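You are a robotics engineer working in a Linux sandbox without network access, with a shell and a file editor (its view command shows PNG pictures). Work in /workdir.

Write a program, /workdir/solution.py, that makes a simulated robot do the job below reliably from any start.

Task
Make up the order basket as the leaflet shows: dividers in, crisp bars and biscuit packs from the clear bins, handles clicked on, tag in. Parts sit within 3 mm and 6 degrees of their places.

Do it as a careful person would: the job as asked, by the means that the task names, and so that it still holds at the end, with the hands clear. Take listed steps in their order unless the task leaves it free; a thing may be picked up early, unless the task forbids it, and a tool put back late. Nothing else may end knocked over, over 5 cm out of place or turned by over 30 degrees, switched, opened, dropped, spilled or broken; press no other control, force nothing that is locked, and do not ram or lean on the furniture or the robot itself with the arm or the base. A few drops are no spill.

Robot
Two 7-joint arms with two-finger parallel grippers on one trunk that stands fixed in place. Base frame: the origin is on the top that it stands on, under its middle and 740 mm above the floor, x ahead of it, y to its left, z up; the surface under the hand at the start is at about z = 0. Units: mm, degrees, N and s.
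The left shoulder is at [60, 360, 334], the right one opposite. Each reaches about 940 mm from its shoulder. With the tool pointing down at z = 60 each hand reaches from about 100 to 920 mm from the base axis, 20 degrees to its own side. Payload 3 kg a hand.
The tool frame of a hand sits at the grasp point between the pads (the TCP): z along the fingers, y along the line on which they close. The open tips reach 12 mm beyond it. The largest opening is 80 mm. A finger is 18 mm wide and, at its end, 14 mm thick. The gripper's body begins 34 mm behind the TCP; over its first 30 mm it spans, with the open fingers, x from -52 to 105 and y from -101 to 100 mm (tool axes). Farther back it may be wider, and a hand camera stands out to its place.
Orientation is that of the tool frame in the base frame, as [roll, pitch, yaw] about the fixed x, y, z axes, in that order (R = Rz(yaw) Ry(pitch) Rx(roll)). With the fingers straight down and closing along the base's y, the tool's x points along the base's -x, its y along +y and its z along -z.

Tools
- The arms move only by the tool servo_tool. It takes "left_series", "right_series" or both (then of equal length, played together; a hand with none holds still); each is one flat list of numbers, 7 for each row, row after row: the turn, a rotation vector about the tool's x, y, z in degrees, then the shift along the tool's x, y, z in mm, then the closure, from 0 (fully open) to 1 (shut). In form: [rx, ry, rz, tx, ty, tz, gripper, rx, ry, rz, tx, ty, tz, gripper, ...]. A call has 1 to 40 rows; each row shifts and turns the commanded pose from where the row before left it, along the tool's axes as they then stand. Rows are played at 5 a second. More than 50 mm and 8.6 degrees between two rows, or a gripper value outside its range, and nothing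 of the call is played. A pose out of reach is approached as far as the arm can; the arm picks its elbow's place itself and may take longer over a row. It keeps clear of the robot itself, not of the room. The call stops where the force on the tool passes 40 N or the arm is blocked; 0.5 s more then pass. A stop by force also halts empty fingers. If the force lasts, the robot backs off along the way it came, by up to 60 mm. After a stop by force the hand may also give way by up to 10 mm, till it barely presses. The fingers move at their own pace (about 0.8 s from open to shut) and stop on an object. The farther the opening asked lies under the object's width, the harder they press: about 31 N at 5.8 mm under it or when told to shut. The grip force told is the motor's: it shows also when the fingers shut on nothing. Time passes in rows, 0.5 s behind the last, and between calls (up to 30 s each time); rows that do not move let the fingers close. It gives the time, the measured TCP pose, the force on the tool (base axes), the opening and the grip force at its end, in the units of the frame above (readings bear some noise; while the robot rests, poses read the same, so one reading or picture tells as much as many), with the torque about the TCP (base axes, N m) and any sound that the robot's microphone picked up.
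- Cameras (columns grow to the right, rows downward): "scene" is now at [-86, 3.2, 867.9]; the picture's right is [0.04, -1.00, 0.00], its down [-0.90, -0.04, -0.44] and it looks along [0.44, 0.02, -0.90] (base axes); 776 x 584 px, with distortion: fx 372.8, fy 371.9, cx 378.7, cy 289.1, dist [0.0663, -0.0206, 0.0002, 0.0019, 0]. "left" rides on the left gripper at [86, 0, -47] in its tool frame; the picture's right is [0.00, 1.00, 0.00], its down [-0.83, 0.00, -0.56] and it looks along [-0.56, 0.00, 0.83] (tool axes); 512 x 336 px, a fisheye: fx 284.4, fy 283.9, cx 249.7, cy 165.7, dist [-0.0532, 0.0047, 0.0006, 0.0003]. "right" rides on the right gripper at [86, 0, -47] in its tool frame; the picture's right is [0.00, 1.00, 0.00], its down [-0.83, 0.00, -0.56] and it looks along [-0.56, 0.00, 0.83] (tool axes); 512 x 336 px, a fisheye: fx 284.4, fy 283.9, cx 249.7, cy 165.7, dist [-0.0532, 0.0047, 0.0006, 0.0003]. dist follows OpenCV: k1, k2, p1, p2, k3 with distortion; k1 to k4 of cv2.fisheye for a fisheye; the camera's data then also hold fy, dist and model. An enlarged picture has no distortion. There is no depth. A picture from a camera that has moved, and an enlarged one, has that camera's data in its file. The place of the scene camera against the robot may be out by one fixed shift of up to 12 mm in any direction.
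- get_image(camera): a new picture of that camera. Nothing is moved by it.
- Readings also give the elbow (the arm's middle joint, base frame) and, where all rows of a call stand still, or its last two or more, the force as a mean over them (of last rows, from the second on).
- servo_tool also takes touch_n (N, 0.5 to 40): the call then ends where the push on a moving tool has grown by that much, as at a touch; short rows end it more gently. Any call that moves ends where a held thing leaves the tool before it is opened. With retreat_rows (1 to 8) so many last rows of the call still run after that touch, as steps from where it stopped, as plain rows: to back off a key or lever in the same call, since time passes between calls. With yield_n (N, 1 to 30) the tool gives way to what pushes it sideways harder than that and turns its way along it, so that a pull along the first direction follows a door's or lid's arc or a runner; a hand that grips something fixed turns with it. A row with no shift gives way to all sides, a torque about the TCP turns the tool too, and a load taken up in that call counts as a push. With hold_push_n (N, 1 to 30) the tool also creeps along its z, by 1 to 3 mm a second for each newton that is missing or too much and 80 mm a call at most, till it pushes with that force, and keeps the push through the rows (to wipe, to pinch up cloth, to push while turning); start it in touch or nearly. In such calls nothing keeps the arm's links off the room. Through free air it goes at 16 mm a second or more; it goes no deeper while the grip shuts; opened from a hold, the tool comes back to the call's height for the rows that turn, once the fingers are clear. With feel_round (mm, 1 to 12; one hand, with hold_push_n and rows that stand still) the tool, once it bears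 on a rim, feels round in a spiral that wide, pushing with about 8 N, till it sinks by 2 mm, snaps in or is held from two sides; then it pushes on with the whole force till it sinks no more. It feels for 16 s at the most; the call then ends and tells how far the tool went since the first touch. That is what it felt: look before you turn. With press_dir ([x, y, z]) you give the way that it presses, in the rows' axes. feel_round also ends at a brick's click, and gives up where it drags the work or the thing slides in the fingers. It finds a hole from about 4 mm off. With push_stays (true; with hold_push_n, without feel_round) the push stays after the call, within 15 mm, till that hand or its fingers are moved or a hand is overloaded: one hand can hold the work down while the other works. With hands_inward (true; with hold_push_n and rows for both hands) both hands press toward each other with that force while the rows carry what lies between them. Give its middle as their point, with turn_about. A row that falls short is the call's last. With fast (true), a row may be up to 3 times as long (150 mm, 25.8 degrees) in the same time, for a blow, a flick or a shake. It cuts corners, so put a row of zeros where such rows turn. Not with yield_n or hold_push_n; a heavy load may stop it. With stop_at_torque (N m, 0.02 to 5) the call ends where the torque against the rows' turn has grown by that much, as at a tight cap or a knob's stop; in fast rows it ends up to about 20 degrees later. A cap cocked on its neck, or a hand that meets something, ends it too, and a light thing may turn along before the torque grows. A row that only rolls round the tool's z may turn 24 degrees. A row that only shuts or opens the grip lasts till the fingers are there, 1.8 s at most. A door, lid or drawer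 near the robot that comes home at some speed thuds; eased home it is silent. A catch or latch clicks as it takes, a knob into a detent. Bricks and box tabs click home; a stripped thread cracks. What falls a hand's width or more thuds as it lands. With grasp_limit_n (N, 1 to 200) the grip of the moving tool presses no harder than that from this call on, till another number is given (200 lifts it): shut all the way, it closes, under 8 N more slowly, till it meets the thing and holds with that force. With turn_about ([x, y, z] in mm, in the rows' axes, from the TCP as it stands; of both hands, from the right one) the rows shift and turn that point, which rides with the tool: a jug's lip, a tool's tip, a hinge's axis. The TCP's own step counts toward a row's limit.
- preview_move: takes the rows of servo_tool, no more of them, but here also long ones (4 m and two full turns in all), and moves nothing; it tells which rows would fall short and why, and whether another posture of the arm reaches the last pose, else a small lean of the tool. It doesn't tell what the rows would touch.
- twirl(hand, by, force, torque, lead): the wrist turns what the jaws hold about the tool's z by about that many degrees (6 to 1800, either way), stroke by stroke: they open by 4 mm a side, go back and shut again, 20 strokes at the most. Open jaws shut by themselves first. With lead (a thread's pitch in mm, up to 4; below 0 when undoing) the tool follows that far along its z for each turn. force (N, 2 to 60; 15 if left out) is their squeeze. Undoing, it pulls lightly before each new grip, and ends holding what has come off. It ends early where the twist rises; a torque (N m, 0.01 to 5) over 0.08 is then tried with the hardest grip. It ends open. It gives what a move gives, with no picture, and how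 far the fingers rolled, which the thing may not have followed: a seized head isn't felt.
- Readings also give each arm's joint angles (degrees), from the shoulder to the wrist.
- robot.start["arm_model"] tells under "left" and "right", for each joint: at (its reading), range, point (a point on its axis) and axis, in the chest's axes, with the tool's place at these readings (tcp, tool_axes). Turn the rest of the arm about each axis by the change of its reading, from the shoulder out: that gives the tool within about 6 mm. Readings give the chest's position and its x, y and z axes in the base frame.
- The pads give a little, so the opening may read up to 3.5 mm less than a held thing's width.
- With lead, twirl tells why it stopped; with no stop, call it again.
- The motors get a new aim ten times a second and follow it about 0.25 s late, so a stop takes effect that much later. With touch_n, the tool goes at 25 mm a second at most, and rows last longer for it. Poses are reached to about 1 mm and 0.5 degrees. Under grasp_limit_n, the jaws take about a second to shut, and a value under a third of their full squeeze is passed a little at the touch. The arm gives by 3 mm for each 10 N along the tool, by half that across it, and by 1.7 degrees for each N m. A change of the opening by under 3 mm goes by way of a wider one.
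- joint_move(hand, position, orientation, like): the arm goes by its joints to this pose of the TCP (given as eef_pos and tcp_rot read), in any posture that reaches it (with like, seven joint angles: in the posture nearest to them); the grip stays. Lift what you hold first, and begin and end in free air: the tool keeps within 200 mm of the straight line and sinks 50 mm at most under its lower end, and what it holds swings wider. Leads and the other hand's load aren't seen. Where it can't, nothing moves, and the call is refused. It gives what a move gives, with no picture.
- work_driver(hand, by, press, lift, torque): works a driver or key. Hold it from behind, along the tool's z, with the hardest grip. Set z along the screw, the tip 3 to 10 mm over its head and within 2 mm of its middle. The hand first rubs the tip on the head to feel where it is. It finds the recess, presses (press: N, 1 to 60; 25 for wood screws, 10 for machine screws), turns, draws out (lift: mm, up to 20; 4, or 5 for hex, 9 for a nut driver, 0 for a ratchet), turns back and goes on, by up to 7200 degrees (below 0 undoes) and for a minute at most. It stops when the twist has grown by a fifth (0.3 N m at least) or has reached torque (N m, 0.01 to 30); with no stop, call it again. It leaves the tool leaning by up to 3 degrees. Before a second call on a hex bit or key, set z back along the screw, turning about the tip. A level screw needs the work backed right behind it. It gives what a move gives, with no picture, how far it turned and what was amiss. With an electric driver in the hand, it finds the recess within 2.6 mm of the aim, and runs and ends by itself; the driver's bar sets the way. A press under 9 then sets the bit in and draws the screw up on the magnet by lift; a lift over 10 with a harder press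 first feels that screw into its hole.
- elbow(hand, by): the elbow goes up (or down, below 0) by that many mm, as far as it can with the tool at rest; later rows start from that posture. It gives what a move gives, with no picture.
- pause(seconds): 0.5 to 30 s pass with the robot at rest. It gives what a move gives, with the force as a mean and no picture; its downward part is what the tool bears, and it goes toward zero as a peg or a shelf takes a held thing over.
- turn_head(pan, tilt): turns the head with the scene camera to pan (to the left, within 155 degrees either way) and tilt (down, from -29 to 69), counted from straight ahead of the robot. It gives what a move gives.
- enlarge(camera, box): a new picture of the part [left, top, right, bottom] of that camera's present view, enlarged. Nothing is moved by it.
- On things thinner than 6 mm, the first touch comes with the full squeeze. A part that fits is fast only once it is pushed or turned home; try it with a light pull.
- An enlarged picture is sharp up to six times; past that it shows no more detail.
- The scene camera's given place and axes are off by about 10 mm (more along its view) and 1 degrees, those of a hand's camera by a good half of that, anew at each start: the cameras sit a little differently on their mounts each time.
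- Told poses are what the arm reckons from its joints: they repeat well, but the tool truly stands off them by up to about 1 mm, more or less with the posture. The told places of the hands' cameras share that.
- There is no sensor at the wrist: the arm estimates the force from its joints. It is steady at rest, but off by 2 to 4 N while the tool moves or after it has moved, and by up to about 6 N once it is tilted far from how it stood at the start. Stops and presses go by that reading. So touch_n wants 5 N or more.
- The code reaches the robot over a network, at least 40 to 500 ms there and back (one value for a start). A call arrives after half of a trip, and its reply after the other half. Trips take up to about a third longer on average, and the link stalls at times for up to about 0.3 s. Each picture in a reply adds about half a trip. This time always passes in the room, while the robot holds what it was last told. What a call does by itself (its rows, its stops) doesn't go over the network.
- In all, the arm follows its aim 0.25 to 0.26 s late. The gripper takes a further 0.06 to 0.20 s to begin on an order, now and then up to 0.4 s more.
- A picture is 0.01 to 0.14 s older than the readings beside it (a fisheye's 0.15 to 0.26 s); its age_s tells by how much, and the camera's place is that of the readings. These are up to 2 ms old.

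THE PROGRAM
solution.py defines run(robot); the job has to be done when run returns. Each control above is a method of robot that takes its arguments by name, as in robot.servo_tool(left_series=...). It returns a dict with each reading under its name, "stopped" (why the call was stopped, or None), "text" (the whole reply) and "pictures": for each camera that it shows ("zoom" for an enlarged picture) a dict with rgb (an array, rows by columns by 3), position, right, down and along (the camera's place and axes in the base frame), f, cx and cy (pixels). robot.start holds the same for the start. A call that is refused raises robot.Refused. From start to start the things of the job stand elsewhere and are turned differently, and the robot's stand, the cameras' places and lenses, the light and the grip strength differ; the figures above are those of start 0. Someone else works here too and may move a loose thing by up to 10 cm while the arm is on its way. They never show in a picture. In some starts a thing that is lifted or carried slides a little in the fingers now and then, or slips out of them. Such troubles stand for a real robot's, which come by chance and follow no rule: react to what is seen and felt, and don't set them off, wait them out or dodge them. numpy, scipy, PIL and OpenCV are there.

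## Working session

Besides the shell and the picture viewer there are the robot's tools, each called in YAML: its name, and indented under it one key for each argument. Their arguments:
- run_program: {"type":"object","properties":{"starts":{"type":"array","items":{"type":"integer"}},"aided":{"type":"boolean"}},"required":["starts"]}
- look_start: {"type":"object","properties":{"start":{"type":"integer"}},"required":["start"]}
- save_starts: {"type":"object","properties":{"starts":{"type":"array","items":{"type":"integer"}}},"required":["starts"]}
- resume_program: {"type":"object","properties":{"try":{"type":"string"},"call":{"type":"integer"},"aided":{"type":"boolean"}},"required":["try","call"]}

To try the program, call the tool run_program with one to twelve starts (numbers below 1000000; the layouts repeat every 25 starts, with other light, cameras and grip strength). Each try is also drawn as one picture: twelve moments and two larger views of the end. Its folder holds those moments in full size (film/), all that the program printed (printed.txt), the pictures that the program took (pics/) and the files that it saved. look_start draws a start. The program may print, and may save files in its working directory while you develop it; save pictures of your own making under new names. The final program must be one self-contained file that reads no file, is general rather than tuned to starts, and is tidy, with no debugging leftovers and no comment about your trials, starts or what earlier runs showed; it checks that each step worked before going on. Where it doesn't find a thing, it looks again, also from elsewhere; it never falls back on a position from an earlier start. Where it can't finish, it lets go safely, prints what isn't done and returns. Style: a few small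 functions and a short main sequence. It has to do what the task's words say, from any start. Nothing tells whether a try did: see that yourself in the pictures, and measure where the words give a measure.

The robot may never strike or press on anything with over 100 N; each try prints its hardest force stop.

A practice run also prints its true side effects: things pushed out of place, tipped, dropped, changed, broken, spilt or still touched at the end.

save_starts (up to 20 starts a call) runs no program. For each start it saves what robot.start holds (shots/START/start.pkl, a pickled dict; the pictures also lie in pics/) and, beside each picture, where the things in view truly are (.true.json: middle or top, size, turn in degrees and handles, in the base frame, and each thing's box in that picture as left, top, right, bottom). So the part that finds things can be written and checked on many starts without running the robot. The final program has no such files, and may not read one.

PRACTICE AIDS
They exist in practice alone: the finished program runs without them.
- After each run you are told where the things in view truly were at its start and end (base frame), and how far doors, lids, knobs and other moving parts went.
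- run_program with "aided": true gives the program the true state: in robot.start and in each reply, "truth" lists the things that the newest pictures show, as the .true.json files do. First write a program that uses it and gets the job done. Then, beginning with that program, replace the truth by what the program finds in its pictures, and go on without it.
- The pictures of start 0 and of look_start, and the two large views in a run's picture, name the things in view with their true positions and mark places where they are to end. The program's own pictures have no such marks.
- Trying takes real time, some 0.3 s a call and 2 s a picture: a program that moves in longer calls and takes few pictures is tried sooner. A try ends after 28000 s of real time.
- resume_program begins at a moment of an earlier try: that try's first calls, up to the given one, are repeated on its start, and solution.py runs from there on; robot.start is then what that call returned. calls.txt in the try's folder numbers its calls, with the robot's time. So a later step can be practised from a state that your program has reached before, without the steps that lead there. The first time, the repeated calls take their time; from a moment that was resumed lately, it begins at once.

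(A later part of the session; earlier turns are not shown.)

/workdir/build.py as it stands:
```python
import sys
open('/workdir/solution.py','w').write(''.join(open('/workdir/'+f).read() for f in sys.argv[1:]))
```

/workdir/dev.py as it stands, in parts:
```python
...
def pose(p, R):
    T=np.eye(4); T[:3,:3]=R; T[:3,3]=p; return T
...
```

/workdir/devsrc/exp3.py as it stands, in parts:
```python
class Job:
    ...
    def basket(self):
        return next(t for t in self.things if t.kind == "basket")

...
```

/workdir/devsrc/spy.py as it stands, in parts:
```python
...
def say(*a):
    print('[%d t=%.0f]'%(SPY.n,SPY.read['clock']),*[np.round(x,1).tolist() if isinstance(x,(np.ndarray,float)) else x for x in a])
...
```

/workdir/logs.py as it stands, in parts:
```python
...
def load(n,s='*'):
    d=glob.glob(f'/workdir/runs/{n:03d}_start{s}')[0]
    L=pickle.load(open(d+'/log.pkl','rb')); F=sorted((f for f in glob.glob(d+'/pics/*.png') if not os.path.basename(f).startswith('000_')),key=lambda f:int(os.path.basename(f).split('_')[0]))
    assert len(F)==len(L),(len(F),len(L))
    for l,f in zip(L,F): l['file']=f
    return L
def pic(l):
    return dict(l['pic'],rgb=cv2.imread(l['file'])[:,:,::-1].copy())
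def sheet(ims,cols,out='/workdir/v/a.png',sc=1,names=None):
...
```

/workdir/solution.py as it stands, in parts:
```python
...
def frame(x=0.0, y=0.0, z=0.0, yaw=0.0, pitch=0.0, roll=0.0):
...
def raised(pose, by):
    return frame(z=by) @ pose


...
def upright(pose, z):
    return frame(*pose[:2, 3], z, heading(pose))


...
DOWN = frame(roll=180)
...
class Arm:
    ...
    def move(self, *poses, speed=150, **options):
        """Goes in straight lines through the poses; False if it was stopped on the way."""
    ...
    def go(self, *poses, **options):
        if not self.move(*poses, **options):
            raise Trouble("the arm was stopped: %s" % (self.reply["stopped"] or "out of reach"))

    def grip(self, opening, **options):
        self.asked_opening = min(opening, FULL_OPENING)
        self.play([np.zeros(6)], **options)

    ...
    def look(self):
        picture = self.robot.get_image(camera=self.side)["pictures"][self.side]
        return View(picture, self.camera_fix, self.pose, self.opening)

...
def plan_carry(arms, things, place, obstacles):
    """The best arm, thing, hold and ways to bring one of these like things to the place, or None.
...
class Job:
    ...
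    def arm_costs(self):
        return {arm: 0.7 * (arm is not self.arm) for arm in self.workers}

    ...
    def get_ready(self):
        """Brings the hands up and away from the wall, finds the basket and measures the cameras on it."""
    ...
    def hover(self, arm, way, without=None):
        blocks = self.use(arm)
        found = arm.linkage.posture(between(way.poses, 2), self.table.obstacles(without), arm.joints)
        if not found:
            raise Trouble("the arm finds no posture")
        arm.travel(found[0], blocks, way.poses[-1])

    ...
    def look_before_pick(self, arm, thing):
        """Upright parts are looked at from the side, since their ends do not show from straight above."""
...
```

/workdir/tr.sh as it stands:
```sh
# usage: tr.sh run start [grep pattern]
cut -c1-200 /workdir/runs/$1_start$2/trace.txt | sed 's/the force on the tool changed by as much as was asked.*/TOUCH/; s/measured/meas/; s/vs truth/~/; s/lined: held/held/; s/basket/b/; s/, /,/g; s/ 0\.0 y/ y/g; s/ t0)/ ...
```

```bash
cd /workdir && sh tr.sh 017 9; echo ------; sh tr.sh 017 3; cat logs.py vlib.py truthlib.py
```

```text
[39 t=73] camera right 4 [-0.1,2.4,-13.6]
[51 t=96] camera left 4 [1.4,2.4,-11.7]
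[51 t=96] stock ['right','left'] bas(345,-195)0.00 lea(560,-234)0.43 han(510,132)1.48 han(464,-577)1.30 bar(311,73)2.31 bar(315,131)1.67 bar(97,-150)1.35 bar(325,243)1.13 pea(355,-552)0.93 pea(105,-5
[51 t=96] PICK divider [493.1,-59.3] left cost 0.3 hold 0.0 0 4 (180,0,0)
[56 t=135]   seen (-0.0 -0.6 y0.0)
   [62 servo_tool t=144] {'stopped': 'stopped in row 3 (left hand): the held thing left the tool'}
Step 1: the arm was stopped: stopped in row 3 (left hand): the held thing left the tool; the commanded pose is now the meas one
[63 t=145] PICK divider [492.3,-330.2] right cost 0.9 hold 0.0 0 4 (0,0,0)
[71 t=163]   seen (-1.0 -0.3 y-0.4)
[77 t=173]   picked 3.7
[80 t=178]   held 0.84/0.94/0.92 (-1.9 0.3 y-0.5) slid [0.0,0.0,0.4] pitch -0.0 b 0.99/0.86/0.77 (-0.6 0.1 y0.2) fall 0
[82 t=180]   held 0.85/0.96/0.93 (-0.9 0.1 1.0 y0.2) slid [0.0,0.0,0.4] pitch -0.0 b 0.81/0.82/0.68 (0.2 0.3 y0.4) fall 0
[85 t=190]   lowered True (0,0) [3.1,0.1,0.2] [1.0,0.3,-2.5]
[89 t=194]   meas divider True 0.98/0.67/0.62 [-1.5,0.1,0.8] yaw 0.4 ~ (-2.0 0.4 0.8 y0.1) b 0.98/0.86/0.77 (0.3 -0.0 y-0.3)
[138 t=269] stock ['right','left'] bas(348,-195)0.00 lea(561,-235)0.31 han(511,131)2.93 han(464,-580)2.95 bar(312,72)3.58 bar(316,129)2.99 bar(96,-150)2.42 bar(325,244)2.48 pea(355,-552)1.90 pea(108,
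[138 t=269] PICK divider [494.9,-64.0] left cost 0.3 hold 0.0 0 4 (180,0,0)
[144 t=309]   seen (0.4 -0.9 y-0.3)
[150 t=318]   picked 3.7
[153 t=324]   held 0.87/0.95/0.90 (0.2 0.3 y0.7) slid [0.0,-0.0,0.2] pitch -0.0 b 0.99/0.74/0.70 (-0.0 -0.0 y-0.2) fall 0
[155 t=326]   held 0.88/0.94/0.85 (0.5 -0.5 y-0.2) slid [0.0,-0.0,0.2] pitch -0.0 b 0.79/0.89/0.85 (-0.4 -0.1 y-0.1) fall 0
[158 t=336]   lowered True (0,0) [-2.3,-0.8,0.1] [0.2,0.4,1.9]
[162 t=341]   meas divider True 0.97/0.76/0.58 [0.8,-0.1,0.5] yaw 0.2 ~ (0.6 -0.4 0.5 y-0.4) b 0.98/0.75/0.73 (-0.1 -0.3 y0.4)
[162 t=341] PICK bar [315.8,129.3] left cost 5.3 hold 33.0 0 30 (0,0,0)
[167 t=352]   seen (-1.2 -0.1 -2.0 y0.1)
[173 t=363]   picked 29.7
[176 t=367]   held 0.79/0.84/0.46 (0.2 -0.1 -2.3 y-0.6) slid [1.1,-0.0,0.2] pitch -0.2 b 0.93/0.86/0.78 (0.3 0.1 y0.4) fall 46
[178 t=369]   held 0.83/0.82/0.51 (0.4 0.7 -2.1 y-0.7) slid [1.1,-0.0,0.1] pitch -0.4 b 0.69/0.85/0.76 (-0.1 0.2 y0.3) fall 46
[184 t=378]   meas bar True 0.94/0.95/0.94 [0.4,2.0,-0.0] yaw -3.5 ~ (-0.9 -0.3 -0.0 y-0.2) b 1.00/0.85/0.78 (-0.0 -0.1 y0.3)
[184 t=378]   draw 2
[193 t=395]   meas bar True 1.00/0.73/0.69 [1.3,1.7,0.0] yaw 0.5 ~ (0.1 0.3 y-0.1) b 0.49/0.94/0.93 (0.2 0.1 y0.4)
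[193 t=395]   draw 2
[202 t=410]   meas bar True 0.94/0.88/0.73 [0.3,-0.1,0.1] yaw -0.9 ~ (-0.4 0.5 0.1 y-0.6) b 1.00/0.83/0.79 (0.2 -0.1 y0.3)
[202 t=410] PICK bar [99.4,-148.9] left cost 5.0 hold 33.0 0 30 (180,0,0)
[206 t=418]   seen (-0.9 0.4 2.0 y0.3)
[212 t=428]   picked 29.7
[217 t=435]   held 0.84/0.85/0.59 (1.7 -0.1 -1.9 y0.3) slid [-2.0,-0.1,-3.4] pitch 1.2 b 0.89/0.82/0.80 (-0.7 -0.5 y0.4) fall 43
[219 t=437]   held 0.90/0.82/0.69 (2.5 0.1 -2.5 y-0.5 t1) slid [-2.5,-0.0,-3.9] pitch 1.0 b 0.54/0.89/0.81 (-0.6 -0.1 y0.4) fall 42
[225 t=445]   meas bar True 0.99/0.89/0.88 [4.6,-1.1,-0.1] yaw -1.9 ~ (-0.1 -0.0 -0.1 y-0.5) b 1.00/0.79/0.78 (-0.5 -0.2 y0.4)
[225 t=445]   draw 3
[235 t=466]   meas bar True 0.76/0.95/0.86 [1.7,-0.4,-0.0] yaw 0.2 ~ (0.0 0.8 -0.0 y0.6) b 0.49/0.91/0.83 (-0.3 0.0 y0.3)
[235 t=466] PICK bar [324.3,243.8] right cost 3.5 hold 0.0 0 30 (0,0,0)
[244 t=485]   seen (-2.2 -0.6 -2.0 y-0.0)
[250 t=496]   picked 29.7
[254 t=502]   held 0.93/0.84/0.70 (-2.8 -0.2 -2.0 y0.3) slid [-0.4,-0.0,0.2] pitch -0.5 b 0.78/0.78/0.72 (-0.5 -0.2 y0.5) fall 20
[256 t=504]   held 0.99/0.83/0.70 (-3.0 -0.5 -2.1 y0.5 t1) slid [-0.5,0.0,0.1] pitch -0.6 b 0.53/0.84/0.76 (-0.1 0.1 y0.3) fall 20
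[262 t=514]   meas bar True 1.00/0.98/0.96 [-4.7,-0.2,-0.1] yaw 0.9 ~ (0.2 0.1 -0.1 y0.3) b 1.00/0.82/0.75 (-0.1 -0.3 y0.4)
[262 t=514]   draw 4
[273 t=534]   meas bar True 1.00/0.52/0.45 [-1.0,-0.1,-0.0] yaw 0.2 ~ (0.4 -0.0 -0.0 y-0.4) b 0.57/0.89/0.87 (0.6 0.4 y0.4)
[273 t=534] PICK bar [310.6,69.9] left cost 3.9 hold 0.0 0 30 (180,0,10)
[276 t=539]   seen (0.8 -0.4 -2.0 y0.5)
[282 t=550]   picked 29.7
[284 t=553]   held 0.94/0.91/0.89 (0.3 -0.3 -1.0 y0.4) slid [0.2,-0.0,-3.6] pitch 1.3 b 0.80/0.77/0.76 (-0.1 0.2 y0.4) fall 16
[286 t=555]   held 0.93/0.88/0.87 (0.3 -0.6 -1.3 y0.4 t1) slid [0.1,0.0,-3.9] pitch 1.5 b 0.55/0.87/0.80 (-0.6 0.2 y0.5) fall 16
[292 t=565]   meas bar True 1.00/0.82/0.60 [-1.8,0.3,0.2] yaw 0.1 ~ (0.4 0.1 0.2 y0.5) b 0.99/0.82/0.76 (-0.2 0.3 y0.4)
[292 t=565]   draw 5
[300 t=578]   meas bar True 0.93/0.43/0.39 [-1.1,0.5,-0.1] yaw -0.5 ~ (-0.9 -0.9 -0.1 y-0.1) b 0.55/0.94/0.93 (0.7 0.2 y0.4)
[300 t=578] PICK milk [328.5,-676.1] right cost 5.1 hold 0.0 0 47 (180,0,0)
[307 t=592]   seen (-1.8 0.1 2.0 y0.5)
[313 t=602]   picked 47.1
[317 t=610]   held 1.00/0.94/0.93 (-1.2 -0.5 0.2 y0.4) slid [-1.3,-0.1,-1.9] pitch -0.6 b 0.40/0.74/0.57 (-0.2 0.0 y0.1) fall 48
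[319 t=612]   held 1.00/0.90/0.88 (-0.4 -0.0 -0.3 y0.1) slid [-1.8,-0.0,-2.2] pitch -0.8 b 0.25/0.85/0.69 (0.0 -0.3 y0.3) fall 48
[325 t=619]   meas milk True 0.98/0.76/0.70 [-1.5,-1.5,0.2] yaw 1.4 ~ (0.1 0.0 0.2 y1.7) b 0.40/0.75/0.58 (-0.1 -0.2 y0.3)
[325 t=619]   draw 6
[334 t=633]   meas milk True 0.99/0.77/0.63 [-0.9,0.3,0.3] yaw -0.3 ~ (0.0 -0.3 0.3 y1.0) b 0.38/0.74/0.56 (0.0 -0.1 y0.3)
[334 t=633] PICK milk [552.1,-595.8] right cost 8.5 hold 0.0 0 47 (0,0,-20)
[340 t=643]   seen (1.2 0.8 2.0 y-0.0)
Step 8: the fingers missed the milk
[346 t=654] PICK milk [553.6,-596.4] right cost 8.3 hold 0.0 0 47 (0,0,-20)
[350 t=659]   seen (1.6 1.7 2.0 y0.4)
Step 8: the fingers missed the milk
[356 t=672] PICK milk [551.4,-595.9] right cost 8.3 hold 0.0 0 47 (0,0,-20)
[360 t=676]   seen (1.2 1.3 2.0 y-0.1)
Step 8: there is no room for the hand
Not done: milk,peach,peach,handle,handle,tag
[364 t=683] end; cpu 136.8
------
[40 t=68] camera right 4 [-0.7,3.8,8.8]
[40 t=68] camera left 0 [0.0,0.0,0.0]
[40 t=68] stock ['right'] bas(323,-380)0.00 lea(553,-380)0.39 han(493,-43)0.55 han(544,-733)0.52 bar(313,-121)1.35 bar(315,-67)1.14 bar(323,47)0.77 bar(154,-125)0.76 pea(96,-516)0.77 pea(343,-772)0.30
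[40 t=68] PICK divider [455.2,-240.9] right cost 2.7 hold 0.0 15 4 (0,0,0)
[46 t=107]   seen (0.0 1.5 y-0.4)
[52 t=116]   picked 3.5
[55 t=121]   held 0.59/0.92/0.84 (-0.5 0.9 -0.0 y-0.3) slid [-0.0,-0.0,-0.5] pitch 0.0 b 0.99/0.83/0.77 (0.4 0.4 y-0.4) fall 0
[57 t=123]   held 0.58/0.93/0.84 (-0.6 0.4 y-0.4) slid [-0.0,-0.0,-0.5] pitch 0.0 b 0.53/0.78/0.76 (1.1 0.6 y-0.5) fall 0
[60 t=133]   lowered True (0,0) [-2.1,0.3,-0.3] [-1.3,-0.3,1.9]
[64 t=138]   meas divider True 1.00/0.85/0.47 [-0.5,-0.1,0.7] yaw -0.4 ~ (-1.3 -0.2 0.7 y0.4) b 1.00/0.83/0.78 (0.2 -0.5 y-0.2)
[64 t=138] PICK divider [462.1,-511.5] right cost 2.2 hold 0.0 15 4 (0,0,0)
[71 t=150]   seen (-0.1 -0.3 y-0.6)
[77 t=159]   picked 3.5
[81 t=165]   held 0.58/0.93/0.80 (-0.3 -0.2 y-0.2) slid [0.0,-0.0,-0.0] pitch 0.0 b 0.99/0.83/0.79 (-0.2 -0.2 y-0.1) fall 0
[83 t=167]   held 0.58/0.92/0.84 (-0.0 -0.2 -1.0 y-0.1) slid [0.0,-0.0,-0.0] pitch 0.0 b 0.57/0.88/0.81 (-0.3 0.2 y-0.2) fall 0
[86 t=177]   lowered True (0,0) [-1.8,-0.1,-0.4] [-1.0,-0.6,0.4]
[90 t=182]   meas divider True 1.00/0.83/0.46 [-0.4,-0.1,1.2] yaw 0.1 ~ (-1.5 0.2 1.2 y-0.5) b 1.00/0.84/0.79 (-0.3 -0.6 y0.4)
[90 t=182] PICK bar [323.1,48.9] right cost 7.1 hold -33.0 15 30 (0,0,0)
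[94 t=189]   seen (-0.7 0.3 -2.0 y0.4)
[100 t=201]   picked 29.7
[103 t=205]   held 0.88/0.92/0.90 (-0.4 0.1 -0.8 y0.1) slid [0.0,-0.2,0.4] pitch 1.1 b 0.69/0.79/0.75 (-0.1 0.6 y0.4) fall 48
[105 t=207]   held 0.87/0.93/0.91 (-0.3 0.7 -1.0 y-0.7 t1) slid [-0.1,-0.2,0.4] pitch 1.4 b 0.32/0.70/0.55 (0.6 0.6 y0.3) fall 48
[111 t=215]   meas bar True 1.00/0.95/0.94 [3.3,4.0,0.2] yaw 0.2 ~ (-0.5 -0.9 0.2 y-0.4) b 0.82/0.83/0.77 (0.2 -0.3 y0.4)
[111 t=215]   draw 2
Step 3: the hand finds no way to the place
[113 t=216]   meas bar True 1.00/0.97/0.96 [3.2,4.1,0.3] yaw 0.3 ~ (0.1 -0.6 0.3 y-0.3) b 0.82/0.83/0.77 (-0.0 0.3 y0.4)
[113 t=216]   draw 2
Step 3: the hand finds no way to the place
[115 t=217]   meas bar True 1.00/0.97/0.96 [3.0,3.8,0.5] yaw 0.4 ~ (0.2 -0.7 0.5 y-0.3) b 0.83/0.80/0.76 (-0.2 0.6 y0.4)
[115 t=217]   draw 2
Step 3: the hand finds no way to the place
Not done: bar,bar,bar,bar,milk,milk,peach,peach,handle,handle,tag
[119 t=225] end; cpu 49.9
import glob,pickle,cv2,numpy as np,os
def load(n,s='*'):
    d=glob.glob(f'/workdir/runs/{n:03d}_start{s}')[0]
    L=pickle.load(open(d+'/log.pkl','rb')); F=sorted((f for f in glob.glob(d+'/pics/*.png') if not os.path.basename(f).startswith('000_')),key=lambda f:int(os.path.basename(f).split('_')[0]))
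    assert len(F)==len(L),(len(F),len(L))
    for l,f in zip(L,F): l['file']=f
    return L
def pic(l):
    return dict(l['pic'],rgb=cv2.imread(l['file'])[:,:,::-1].copy())
def sheet(ims,cols,out='/workdir/v/a.png',sc=1,names=None):
    h=max(i.shape[0] for i in ims); w=max(i.shape[1] for i in ims); o=[]
    for k,i in enumerate(ims):
        c=np.zeros((h,w,3),np.uint8); c[:i.shape[0],:i.shape[1]]=i if i.ndim==3 else i[...,None]
        if sc!=1: c=cv2.resize(c,None,fx=sc,fy=sc,interpolation=cv2.INTER_CUBIC if sc>1 else cv2.INTER_AREA)
        if names: cv2.putText(c,str(names[k]),(4,14),0,0.45,(255,255,0),1)
        o.append(c)
    while len(o)%cols: o.append(o[0]*0)
    cv2.imwrite(out,np.vstack([np.hstack(o[k:k+cols]) for k in range(0,len(o),cols)])[:,:,::-1])
import pickle,sys,time,os
from logs import *
for f in ('src/0_head.py','src/1_things.py','src/2_see.py','src/3_arm.py','src/4_move.py','src/5_plan.py','src/6_job.py','truthlib.py'): exec(compile(open('/workdir/'+f).read(),f,'exec'))
np.set_printoptions(precision=2,suppress=True,linewidth=170)
def fingers(tool,opening):
    return [block(tool@frame(0,s*(opening/2+8),0),(11,9,13),1) for s in(-1,1)]+[block(tool@frame(0,s*(opening/2+20),-22),(11,14,16),1) for s in(-1,1)]+[block(tool@frame(0,0,-60),(21,105,26),1)]
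def mkview(l,fix=None):
    tool=told_pose(l['read'],l['name'])
    return View(pic(l),l.get('extra',{}).get('fix',np.eye(4)) if fix is None else fix,tool,l['read'][l['name']+'_opening'])
def draw(view,im,kind,pose,col=(0,255,0),sc=1,s=None):
    seen=inv(view.pose)@pose; P=contour(kind,inv(seen)[:3,3])[0]
    for p in view.pixels(seen,P): cv2.circle(im,tuple(np.round((p+.5)*sc*16-8).astype(int).tolist()),8,col,-1,cv2.LINE_AA,4)
    if s:
        for p in s.matches[2]: cv2.circle(im,tuple(np.round((p+.5)*sc*16-8).astype(int).tolist()),8,(255,0,255),-1,cv2.LINE_AA,4)
def err(a,b,sym=180):
    e=inv(b)@a; return np.r_[e[:3,3],(heading(e)+sym/2)%sym-sym/2]
def truths(l): return [t for t in map(true_thing,l['truth']) if t]
def shotlog(s,c):
    import json
    st=pickle.load(open(f'/workdir/shots/{s}/start.pkl','rb'))
    return dict(name=c,tag='start',read=st,pic={k:v for k,v in st['pictures'][c].items() if k!='rgb'},file=f'/workdir/shots/{s}/pics/000_{c}.png',truth=json.load(open(f'/workdir/shots/{s}/pics/000_{c}.true.json'))['things'])
def holder(kind,pose): return [block(pose@frame(z=2),(100,22,10))] if kind in KINDS and KINDS[kind].stands and pose[2,3]<20 else []
def zof(kind): return 8 if kind in KINDS and KINDS[kind].stands else 2 if kind in('bar',)+PACKS else 0
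NAMES={'small order basket':('basket',0),'basket divider':('divider',0),'pick-up tag':('tag',0),'crisp bar':('bar',90),'milk biscuit pack':('milk',90),'peach biscuit pack':('peach',90),'clip-on handle':('handle',90),'leaflet':('leaflet',0)}
def true_thing(t):
    if t['name'] not in NAMES: return None
    k,off=NAMES[t['name']]
    P=frame(t['centre'][0],t['centre'][1],t['foot_top_z'][0],t['yaw']+off)
    if k=='leaflet': P=P@frame(0,-96,0)
    return Thing(k,P)
```

```bash
cd /workdir && rm -f v/a.png && python3 -c "
from logs import *
L=load(17,7)
S=[l for l in L if l['n'] in (119,121,127,133)]
L=load(17,2)
S+=[l for l in L if l['n'] in (127,129,135,139)]
sheet([pic(l)['rgb'] for l in S],4,names=[l['n'] for l in S])
"; sed -n 100,130p runs/017_start7/calls.txt | cut -c1-260
```

```text
100 207.7 s servo_tool
101 211.6 s servo_tool
102 212.9 s servo_tool
103 215.2 s servo_tool
104 216.7 s servo_tool
105 216.8 s get_image
106 219.1 s servo_tool
107 220.4 s joint_move
108 222.5 s joint_move
109 224.4 s joint_move
110 224.6 s get_image
111 227.9 s servo_tool
112 228.8 s servo_tool
113 231.1 s servo_tool
114 232.7 s servo_tool
115 234.0 s servo_tool
116 236.2 s servo_tool
117 237.6 s joint_move
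118 241.9 s joint_move
119 242.1 s get_image
120 243.9 s servo_tool
121 244.1 s get_image
122 246.1 s servo_tool
123 247.6 s servo_tool
124 248.6 s servo_tool
125 250.1 s servo_tool
126 251.6 s servo_tool
127 251.7 s get_image
128 253.2 s joint_move
129 257.0 s joint_move
130 257.1 s get_image
```

View /workdir/v/a.png

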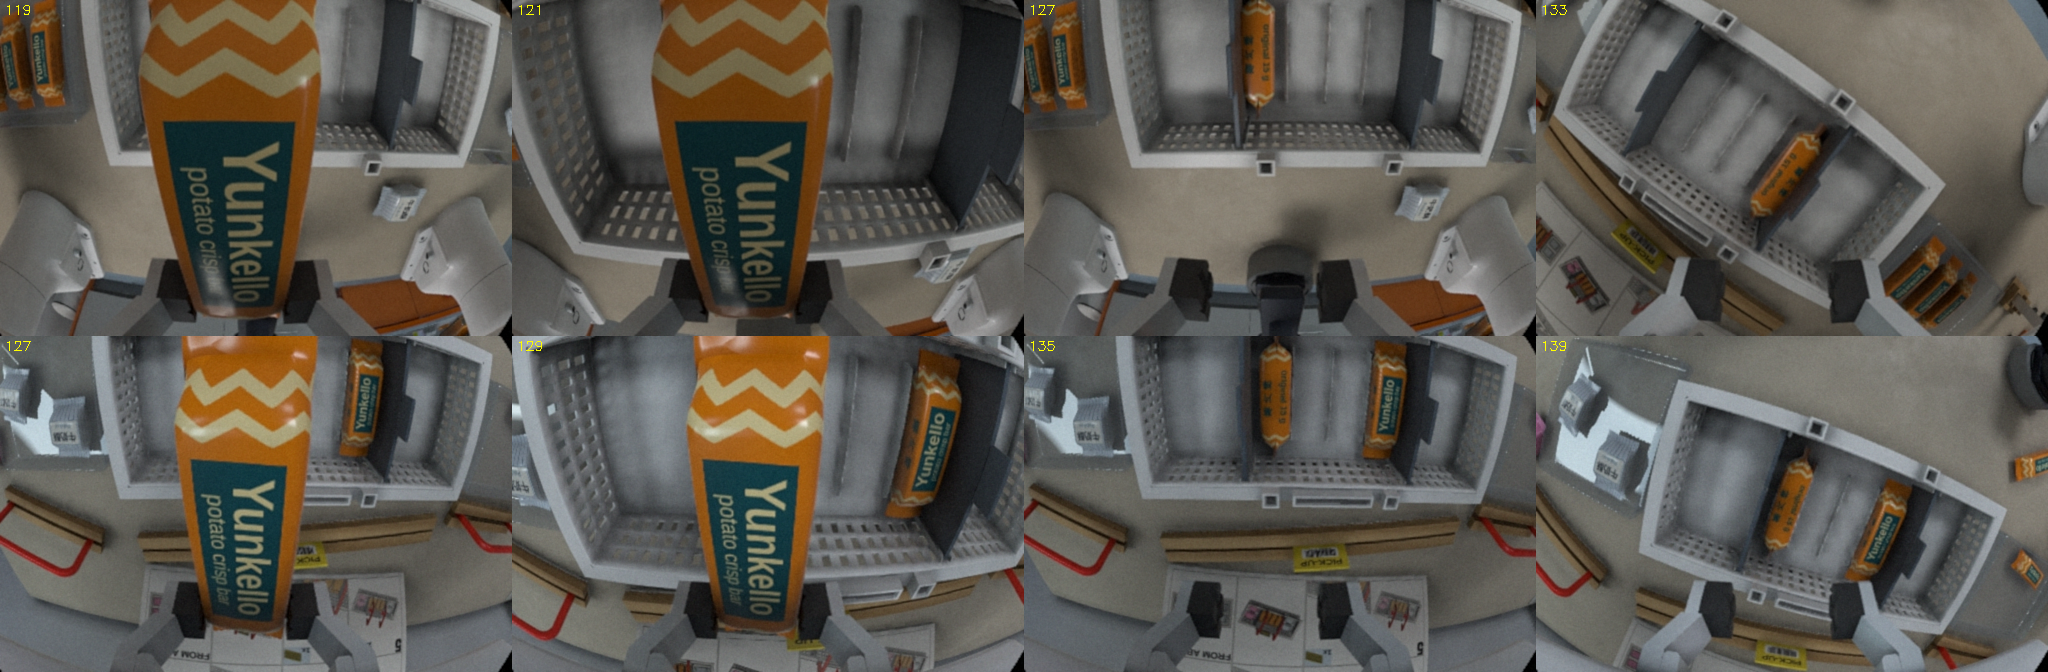

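```bash
cd /workdir && nproc && rm -f v/a.png && python3 -c "
from logs import *
L=load(17,9)
S=[l for l in L if l['n'] in (340,350,360,325)]
ims=[pic(l)['rgb'] for l in S]
sheet(ims,2,names=[l['n'] for l in S],sc=1.5)
for l in S:
    print(l['n'],[(t['name'],t['centre'],t['yaw'],t['size'],t['tilt']) for t in l['truth'] if 'milk' in t['name'] or 'handle' in t['name']])
print([(t['name'],t['centre'],t['size']) for t in S[0]['truth']])
"
```

```text
2
325 [('milk biscuit pack', [392.0, -72.0, 19.0], -7.0, [47.0, 73.0, 30.0], 0), ('milk biscuit pack', [553.0, -595.0, 15.0], 169.0, [47.0, 73.0, 30.0], 0), ('clip-on handle', [511.0, 132.0, 53.0], -2.0, [10.0, 172.0, 90.0], 0), ('clip-on handle', [464.0, -579.0, 53.0], -10.0, [10.0, 172.0, 90.0], 0), ('left handle holder', [511.0, 132.0, 10.0], -92.0, [200.0, 44.0, 20.0], 0)]
340 [('milk biscuit pack', [394.0, -73.0, 19.0], -8.0, [47.0, 73.0, 30.0], 0), ('milk biscuit pack', [553.0, -595.0, 15.0], 169.0, [47.0, 73.0, 30.0], 0), ('clip-on handle', [511.0, 132.0, 53.0], -2.0, [10.0, 172.0, 90.0], 0), ('clip-on handle', [464.0, -579.0, 53.0], -10.0, [10.0, 172.0, 90.0], 0), ('right handle holder', [464.0, -579.0, 10.0], -100.0, [200.0, 44.0, 20.0], 0)]
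350 [('milk biscuit pack', [394.0, -73.0, 19.0], -8.0, [47.0, 73.0, 30.0], 0), ('milk biscuit pack', [550.0, -594.0, 15.0], 169.0, [47.0, 73.0, 30.0], 0), ('clip-on handle', [511.0, 132.0, 53.0], -2.0, [10.0, 172.0, 90.0], 0), ('clip-on handle', [464.0, -579.0, 53.0], -10.0, [10.0, 172.0, 90.0], 0), ('right handle holder', [464.0, -579.0, 10.0], -100.0, [200.0, 44.0, 20.0], 0)]
360 [('milk biscuit pack', [394.0, -73.0, 19.0], -8.0, [47.0, 73.0, 30.0], 0), ('milk biscuit pack', [547.0, -594.0, 15.0], 170.0, [47.0, 73.0, 30.0], 0), ('clip-on handle', [511.0, 132.0, 53.0], -2.0, [10.0, 172.0, 90.0], 0), ('clip-on handle', [464.0, -579.0, 53.0], -10.0, [10.0, 172.0, 90.0], 0), ('right handle holder', [464.0, -579.0, 10.0], -100.0, [200.0, 44.0, 20.0], 0)]
[('small order basket', [345.0, -195.0, 39.0], [372.0, 177.0, 78.0]), ('basket divider', [336.0, -274.0, 42.0], [142.0, 4.0, 76.0]), ('basket divider', [354.0, -117.0, 42.0], [142.0, 4.0, 76.0]), ('pick-up tag', [493.0, -195.0, 34.0], [66.0, 4.0, 52.0]), ('crisp bar', [346.0, -177.0, 18.0], [30.0, 125.0, 28.0]), ('crisp bar', [340.0, -252.0, 18.0], [30.0, 125.0, 28.0]), ('crisp bar', [352.0, -140.0, 18.0], [30.0, 125.0, 28.0]), ('crisp bar', [343.0, -213.0, 18.0], [30.0, 125.0, 28.0]), ('milk biscuit pack', [392.0, -72.0, 19.0], [47.0, 73.0, 30.0]), ('milk biscuit pack', [553.0, -595.0, 15.0], [47.0, 73.0, 30.0]), ('peach biscuit pack', [109.0, -549.0, 15.0], [47.0, 73.0, 30.0]), ('peach biscuit pack', [355.0, -552.0, 19.0], [47.0, 73.0, 30.0]), ('clip-on handle', [511.0, 132.0, 53.0], [10.0, 172.0, 90.0]), ('clip-on handle', [464.0, -579.0, 53.0], [10.0, 172.0, 90.0]), ('divider holder', [493.0, -195.0, 10.0], [420.0, 44.0, 20.0]), ('left handle holder', [511.0, 132.0, 10.0], [200.0, 44.0, 20.0])]
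```

View /workdir/v/a.png

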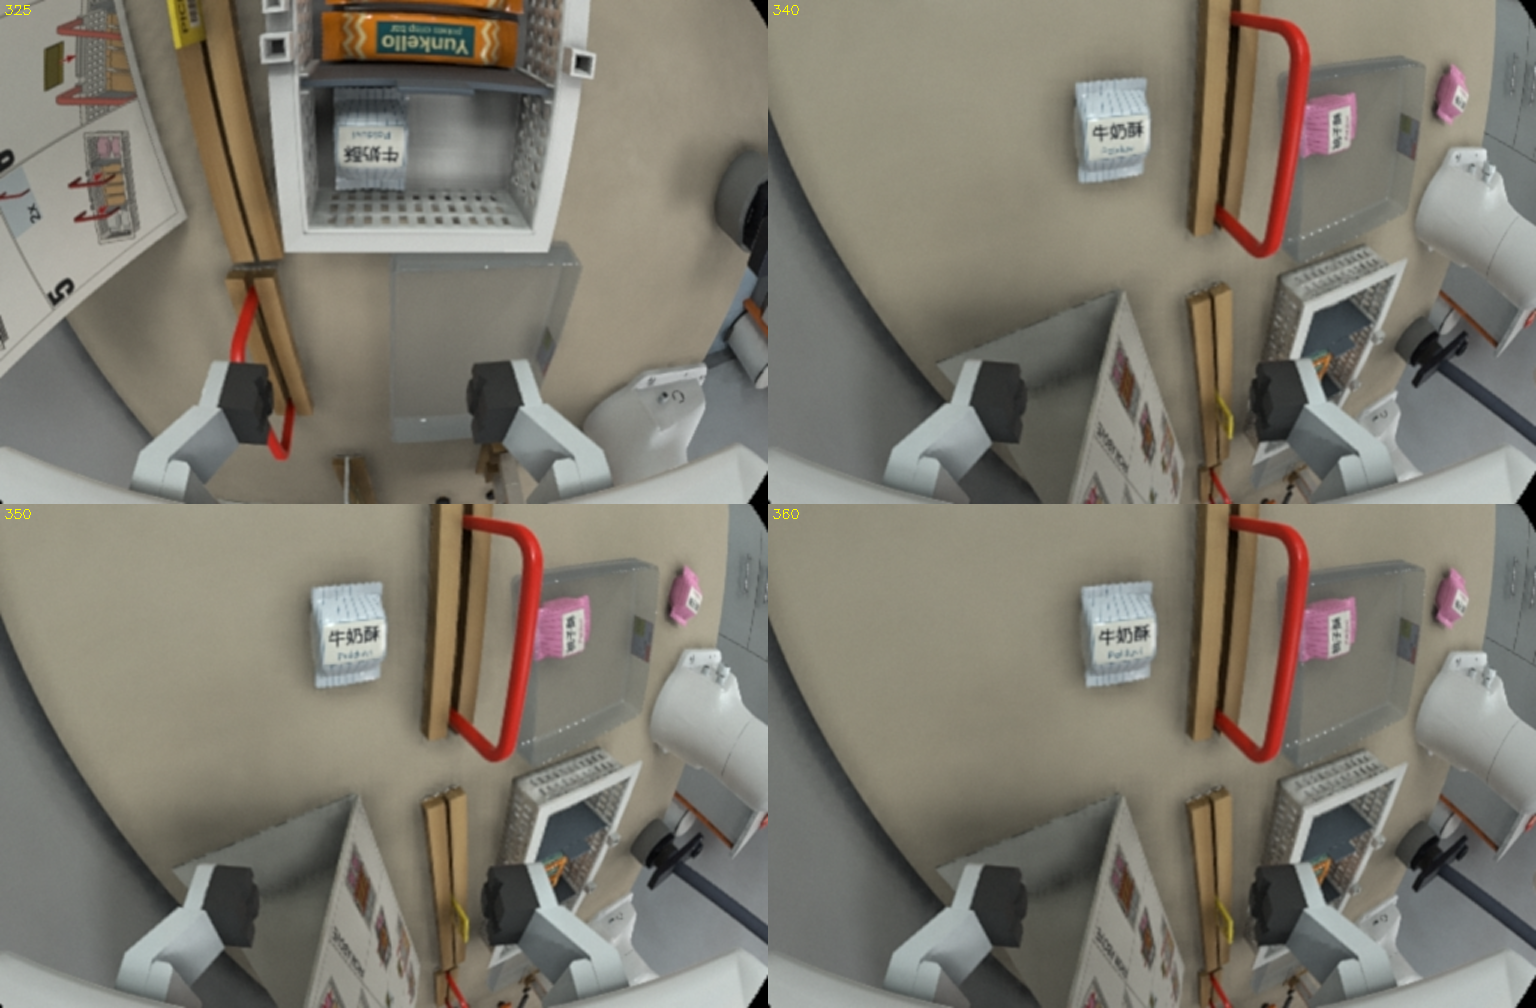

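```bash
cd /workdir && cat build.py; mkdir -p exp; cat > exp/probe.py <<'EOF'

def run(robot):
    job=Job(robot); job.get_ready(); T=job.table
    for kind in ('bar','peach'):
        things=[t for t in T.loose if t.kind==kind and t.pose[0,3]<200]
        plan=plan_carry(job.arm_costs(),things,T.basket.pose@frame(z=100),T.obstacles)
        arm,(thing,hold,flip,*_)=plan.arm,plan.grasp
        say('plan',hold.grip[:3,3],hold.pitch,plan.grasp[2:])
        arm.grip(plan.way.opening); job.hover(arm,plan.way,thing); job.look_before_pick(arm,thing)
        P=upright(thing.pose,0)@frame(yaw=flip)
        arm.go(P@frame(z=60)@DOWN)
        def probe(x,tip,yaw=0,op=plan.way.opening):
            arm.grip(op); ok=arm.move(P@frame(x,0,tip+12,yaw)@DOWN,speed=40,touch_n=7); arm.grip(0,grasp_limit_n=12); o=arm.opening; arm.grip(op); return '%.1f%s'%(o,'' if ok else '!')
        H=28 if kind=='bar' else 30
        say(kind,'heights',[(t,probe(0,t)) for t in (8,14,18,20,22,24,25,26,27,28,29,30,31) if t<=H+1])
        for tip in (22,18,8):
            say(kind,'tip',tip,[(x,probe(x,tip)) for x in ((40,46,50,53,56,59,62,65,68) if kind=='bar' else (20,24,28,31,34,37,40,43))])
        if kind!='bar':
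            arm.go(P@frame(z=60)@DOWN); arm.grip(80); arm.go(P@frame(z=60,yaw=90)@DOWN)
            say('ends',[(t,probe(0,t,90,80)) for t in (27,24,21,18,15,12,8,4)])
        arm.go(raised(arm.aim,200)); arm.look()
EOF
python3 build.py src/[0-9]_*.py truthlib.py devsrc/trace.py exp/probe.py devsrc/spy.py; python3 -m pyflakes solution.py
```

```text
import sys
open('/workdir/solution.py','w').write(''.join(open('/workdir/'+f).read() for f in sys.argv[1:]))
python3.13: No module named pyflakes
```

run_program:
  starts: [9]
  aided: true

```text
start 9: the program ran to its end; ended at 337 s after 219 calls; force stops 0; side effects: none; picture: runs/018_start9/film.png
truly, at the start (base frame, mm): small order basket middle [344.0, -195.0, 39.0], turned -96.0 degrees; basket divider middle [494.0, -60.0, 46.0], turned -90.0 degrees; basket divider middle [492.0, -330.0, 46.0], turned -90.0 degrees; pick-up tag middle [493.0, -195.0, 34.0], turned -90.0 degrees; crisp bar middle [326.0, 243.0, 18.0], turned -93.0 degrees; crisp bar middle [96.0, -150.0, 14.0], turned 176.0 degrees; crisp bar middle [317.0, 129.0, 18.0], turned -93.0 degrees; crisp bar middle [312.0, 72.0, 18.0], turned -97.0 degrees; milk biscuit pack middle [329.0, -677.0, 15.0], turned 160.0 degrees; milk biscuit pack middle [553.0, -595.0, 15.0], turned 169.0 degrees; peach biscuit pack middle [355.0, -552.0, 19.0], turned -88.0 degrees; clip-on handle middle [511.0, 132.0, 53.0], turned -2.0 degrees; clip-on handle middle [464.0, -579.0, 53.0], turned -10.0 degrees; left handle holder middle [511.0, 132.0, 10.0], turned -92.0 degrees; leaflet middle [656.0, -230.0, 133.0], turned -87.0 degrees; divider holder middle [493.0, -195.0, 10.0], turned -90.0 degrees
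truly, at the end (base frame, mm): small order basket middle [344.0, -195.0, 39.0], turned -96.0 degrees; basket divider middle [494.0, -60.0, 46.0], turned -90.0 degrees; basket divider middle [492.0, -330.0, 46.0], turned -90.0 degrees; pick-up tag middle [493.0, -195.0, 34.0], turned -90.0 degrees; crisp bar middle [326.0, 243.0, 18.0], turned -93.0 degrees; crisp bar middle [97.0, -153.0, 14.0], turned 177.0 degrees; crisp bar middle [317.0, 129.0, 18.0], turned -93.0 degrees; crisp bar middle [312.0, 72.0, 18.0], turned -97.0 degrees; milk biscuit pack middle [329.0, -677.0, 15.0], turned 160.0 degrees; milk biscuit pack middle [553.0, -595.0, 15.0], turned 169.0 degrees; peach biscuit pack middle [109.0, -549.0, 15.0], turned -26.0 degrees; peach biscuit pack middle [355.0, -552.0, 19.0], turned -88.0 degrees; clip-on handle middle [511.0, 132.0, 53.0], turned -2.0 degrees; clip-on handle middle [464.0, -579.0, 53.0], turned -10.0 degrees; low biscuit pack bin middle [310.0, -510.0, 18.0], turned -90.0 degrees; right handle holder middle [464.0, -579.0, 10.0], turned -100.0 degrees
Traceback (most recent call last):
  File "solution.py", line 1361, in run
    try: _run(SPY)
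         ~~~~^^^^^
  File "solution.py", line 1319, in run
    arm.go(P@frame(z=60)@DOWN)
    ~~~~~~^^^^^^^^^^^^^^^^^^^^
  File "solution.py", line 694, in go
    raise Trouble("the arm was stopped: %s" % (self.reply["stopped"] or "out of reach"))
<run_path>.Trouble: the arm was stopped: out of reach
Traceback (most recent call last):
  File "solution.py", line 1361, in run
  File "solution.py", line 1319, in run
  File "solution.py", line 694, in go
```

```bash
cd /workdir && cat runs/018_start9/trace.txt | cut -c1-420 | head -20
```

```text
[40 t=73] camera right 4 [-0.1, 2.5, -13.6]
[52 t=96] camera left 4 [1.5, 2.3, -11.6]
[52 t=96] stock ['right', 'left'] bas(345,-195)0.00 lea(568,-233)0.27 han(511,132)1.45 han(463,-579)1.34 bar(312,73)2.30 bar(316,131)1.64 bar(96,-150)1.35 bar(325,243)1.12 pea(355,-552)1.08 pea(107,-550)0.77 mil(329,-676)0.71 mil(551,-595)0.51 tag(493,-195)1.41 div(492,-330)1.04 div(494,-59)0.95
[52 t=96] plan [0.0, 0.0, 26.0] 0 (180, 0, 0)
[57 t=132]   seen (-0.4 0.7 2.0 y-0.0 t0)
   [101 servo_tool t=184] {'stopped': 'stopped in row 1 (left hand): the held thing left the tool'}
[102 t=185] bar heights [(8, '29.7'), (14, '29.7'), (18, '29.5'), (20, '29.5'), (22, '29.5'), (24, '29.3'), (25, '29.3'), (26, '29.3'), (27, '29.3'), (28, '29.3'), (29, '10.3')]
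[138 t=232] bar tip 22 [(40, '29.5'), (46, '29.5'), (50, '29.5'), (53, '29.0'), (56, '28.8'), (59, '0.0'), (62, '0.0'), (65, '0.0'), (68, '0.0')]
[174 t=275] bar tip 18 [(40, '29.7'), (46, '29.5'), (50, '29.3'), (53, '29.3'), (56, '28.8'), (59, '28.8'), (62, '28.8'), (65, '0.0'), (68, '0.0')]
[210 t=317] bar tip 8 [(40, '29.7'), (46, '29.7'), (50, '29.5'), (53, '29.5'), (56, '29.5'), (59, '29.5'), (62, '29.3'), (65, '29.3'), (68, '0.0')]
[212 t=319] plan [0.0, 0.0, 27.0] 45 (180, 0, 0)
[218 t=332]   seen (1.1 -0.5 2.0 y-0.1 t0)
   [219 servo_tool t=337] {'right hand out of reach, approached as far as the arm can': 'row 7 (row 7: joint 4 at its end (1 is at the shoulder); short by 26.0 mm and 5.0 degrees)'}
Traceback (most recent call last):
  File "solution.py", line 1361, in run
    try: _run(SPY)
         ~~~~^^^^^
  File "solution.py", line 1319, in run
    arm.go(P@frame(z=60)@DOWN)
    ~~~~~~^^^^^^^^^^^^^^^^^^^^
```

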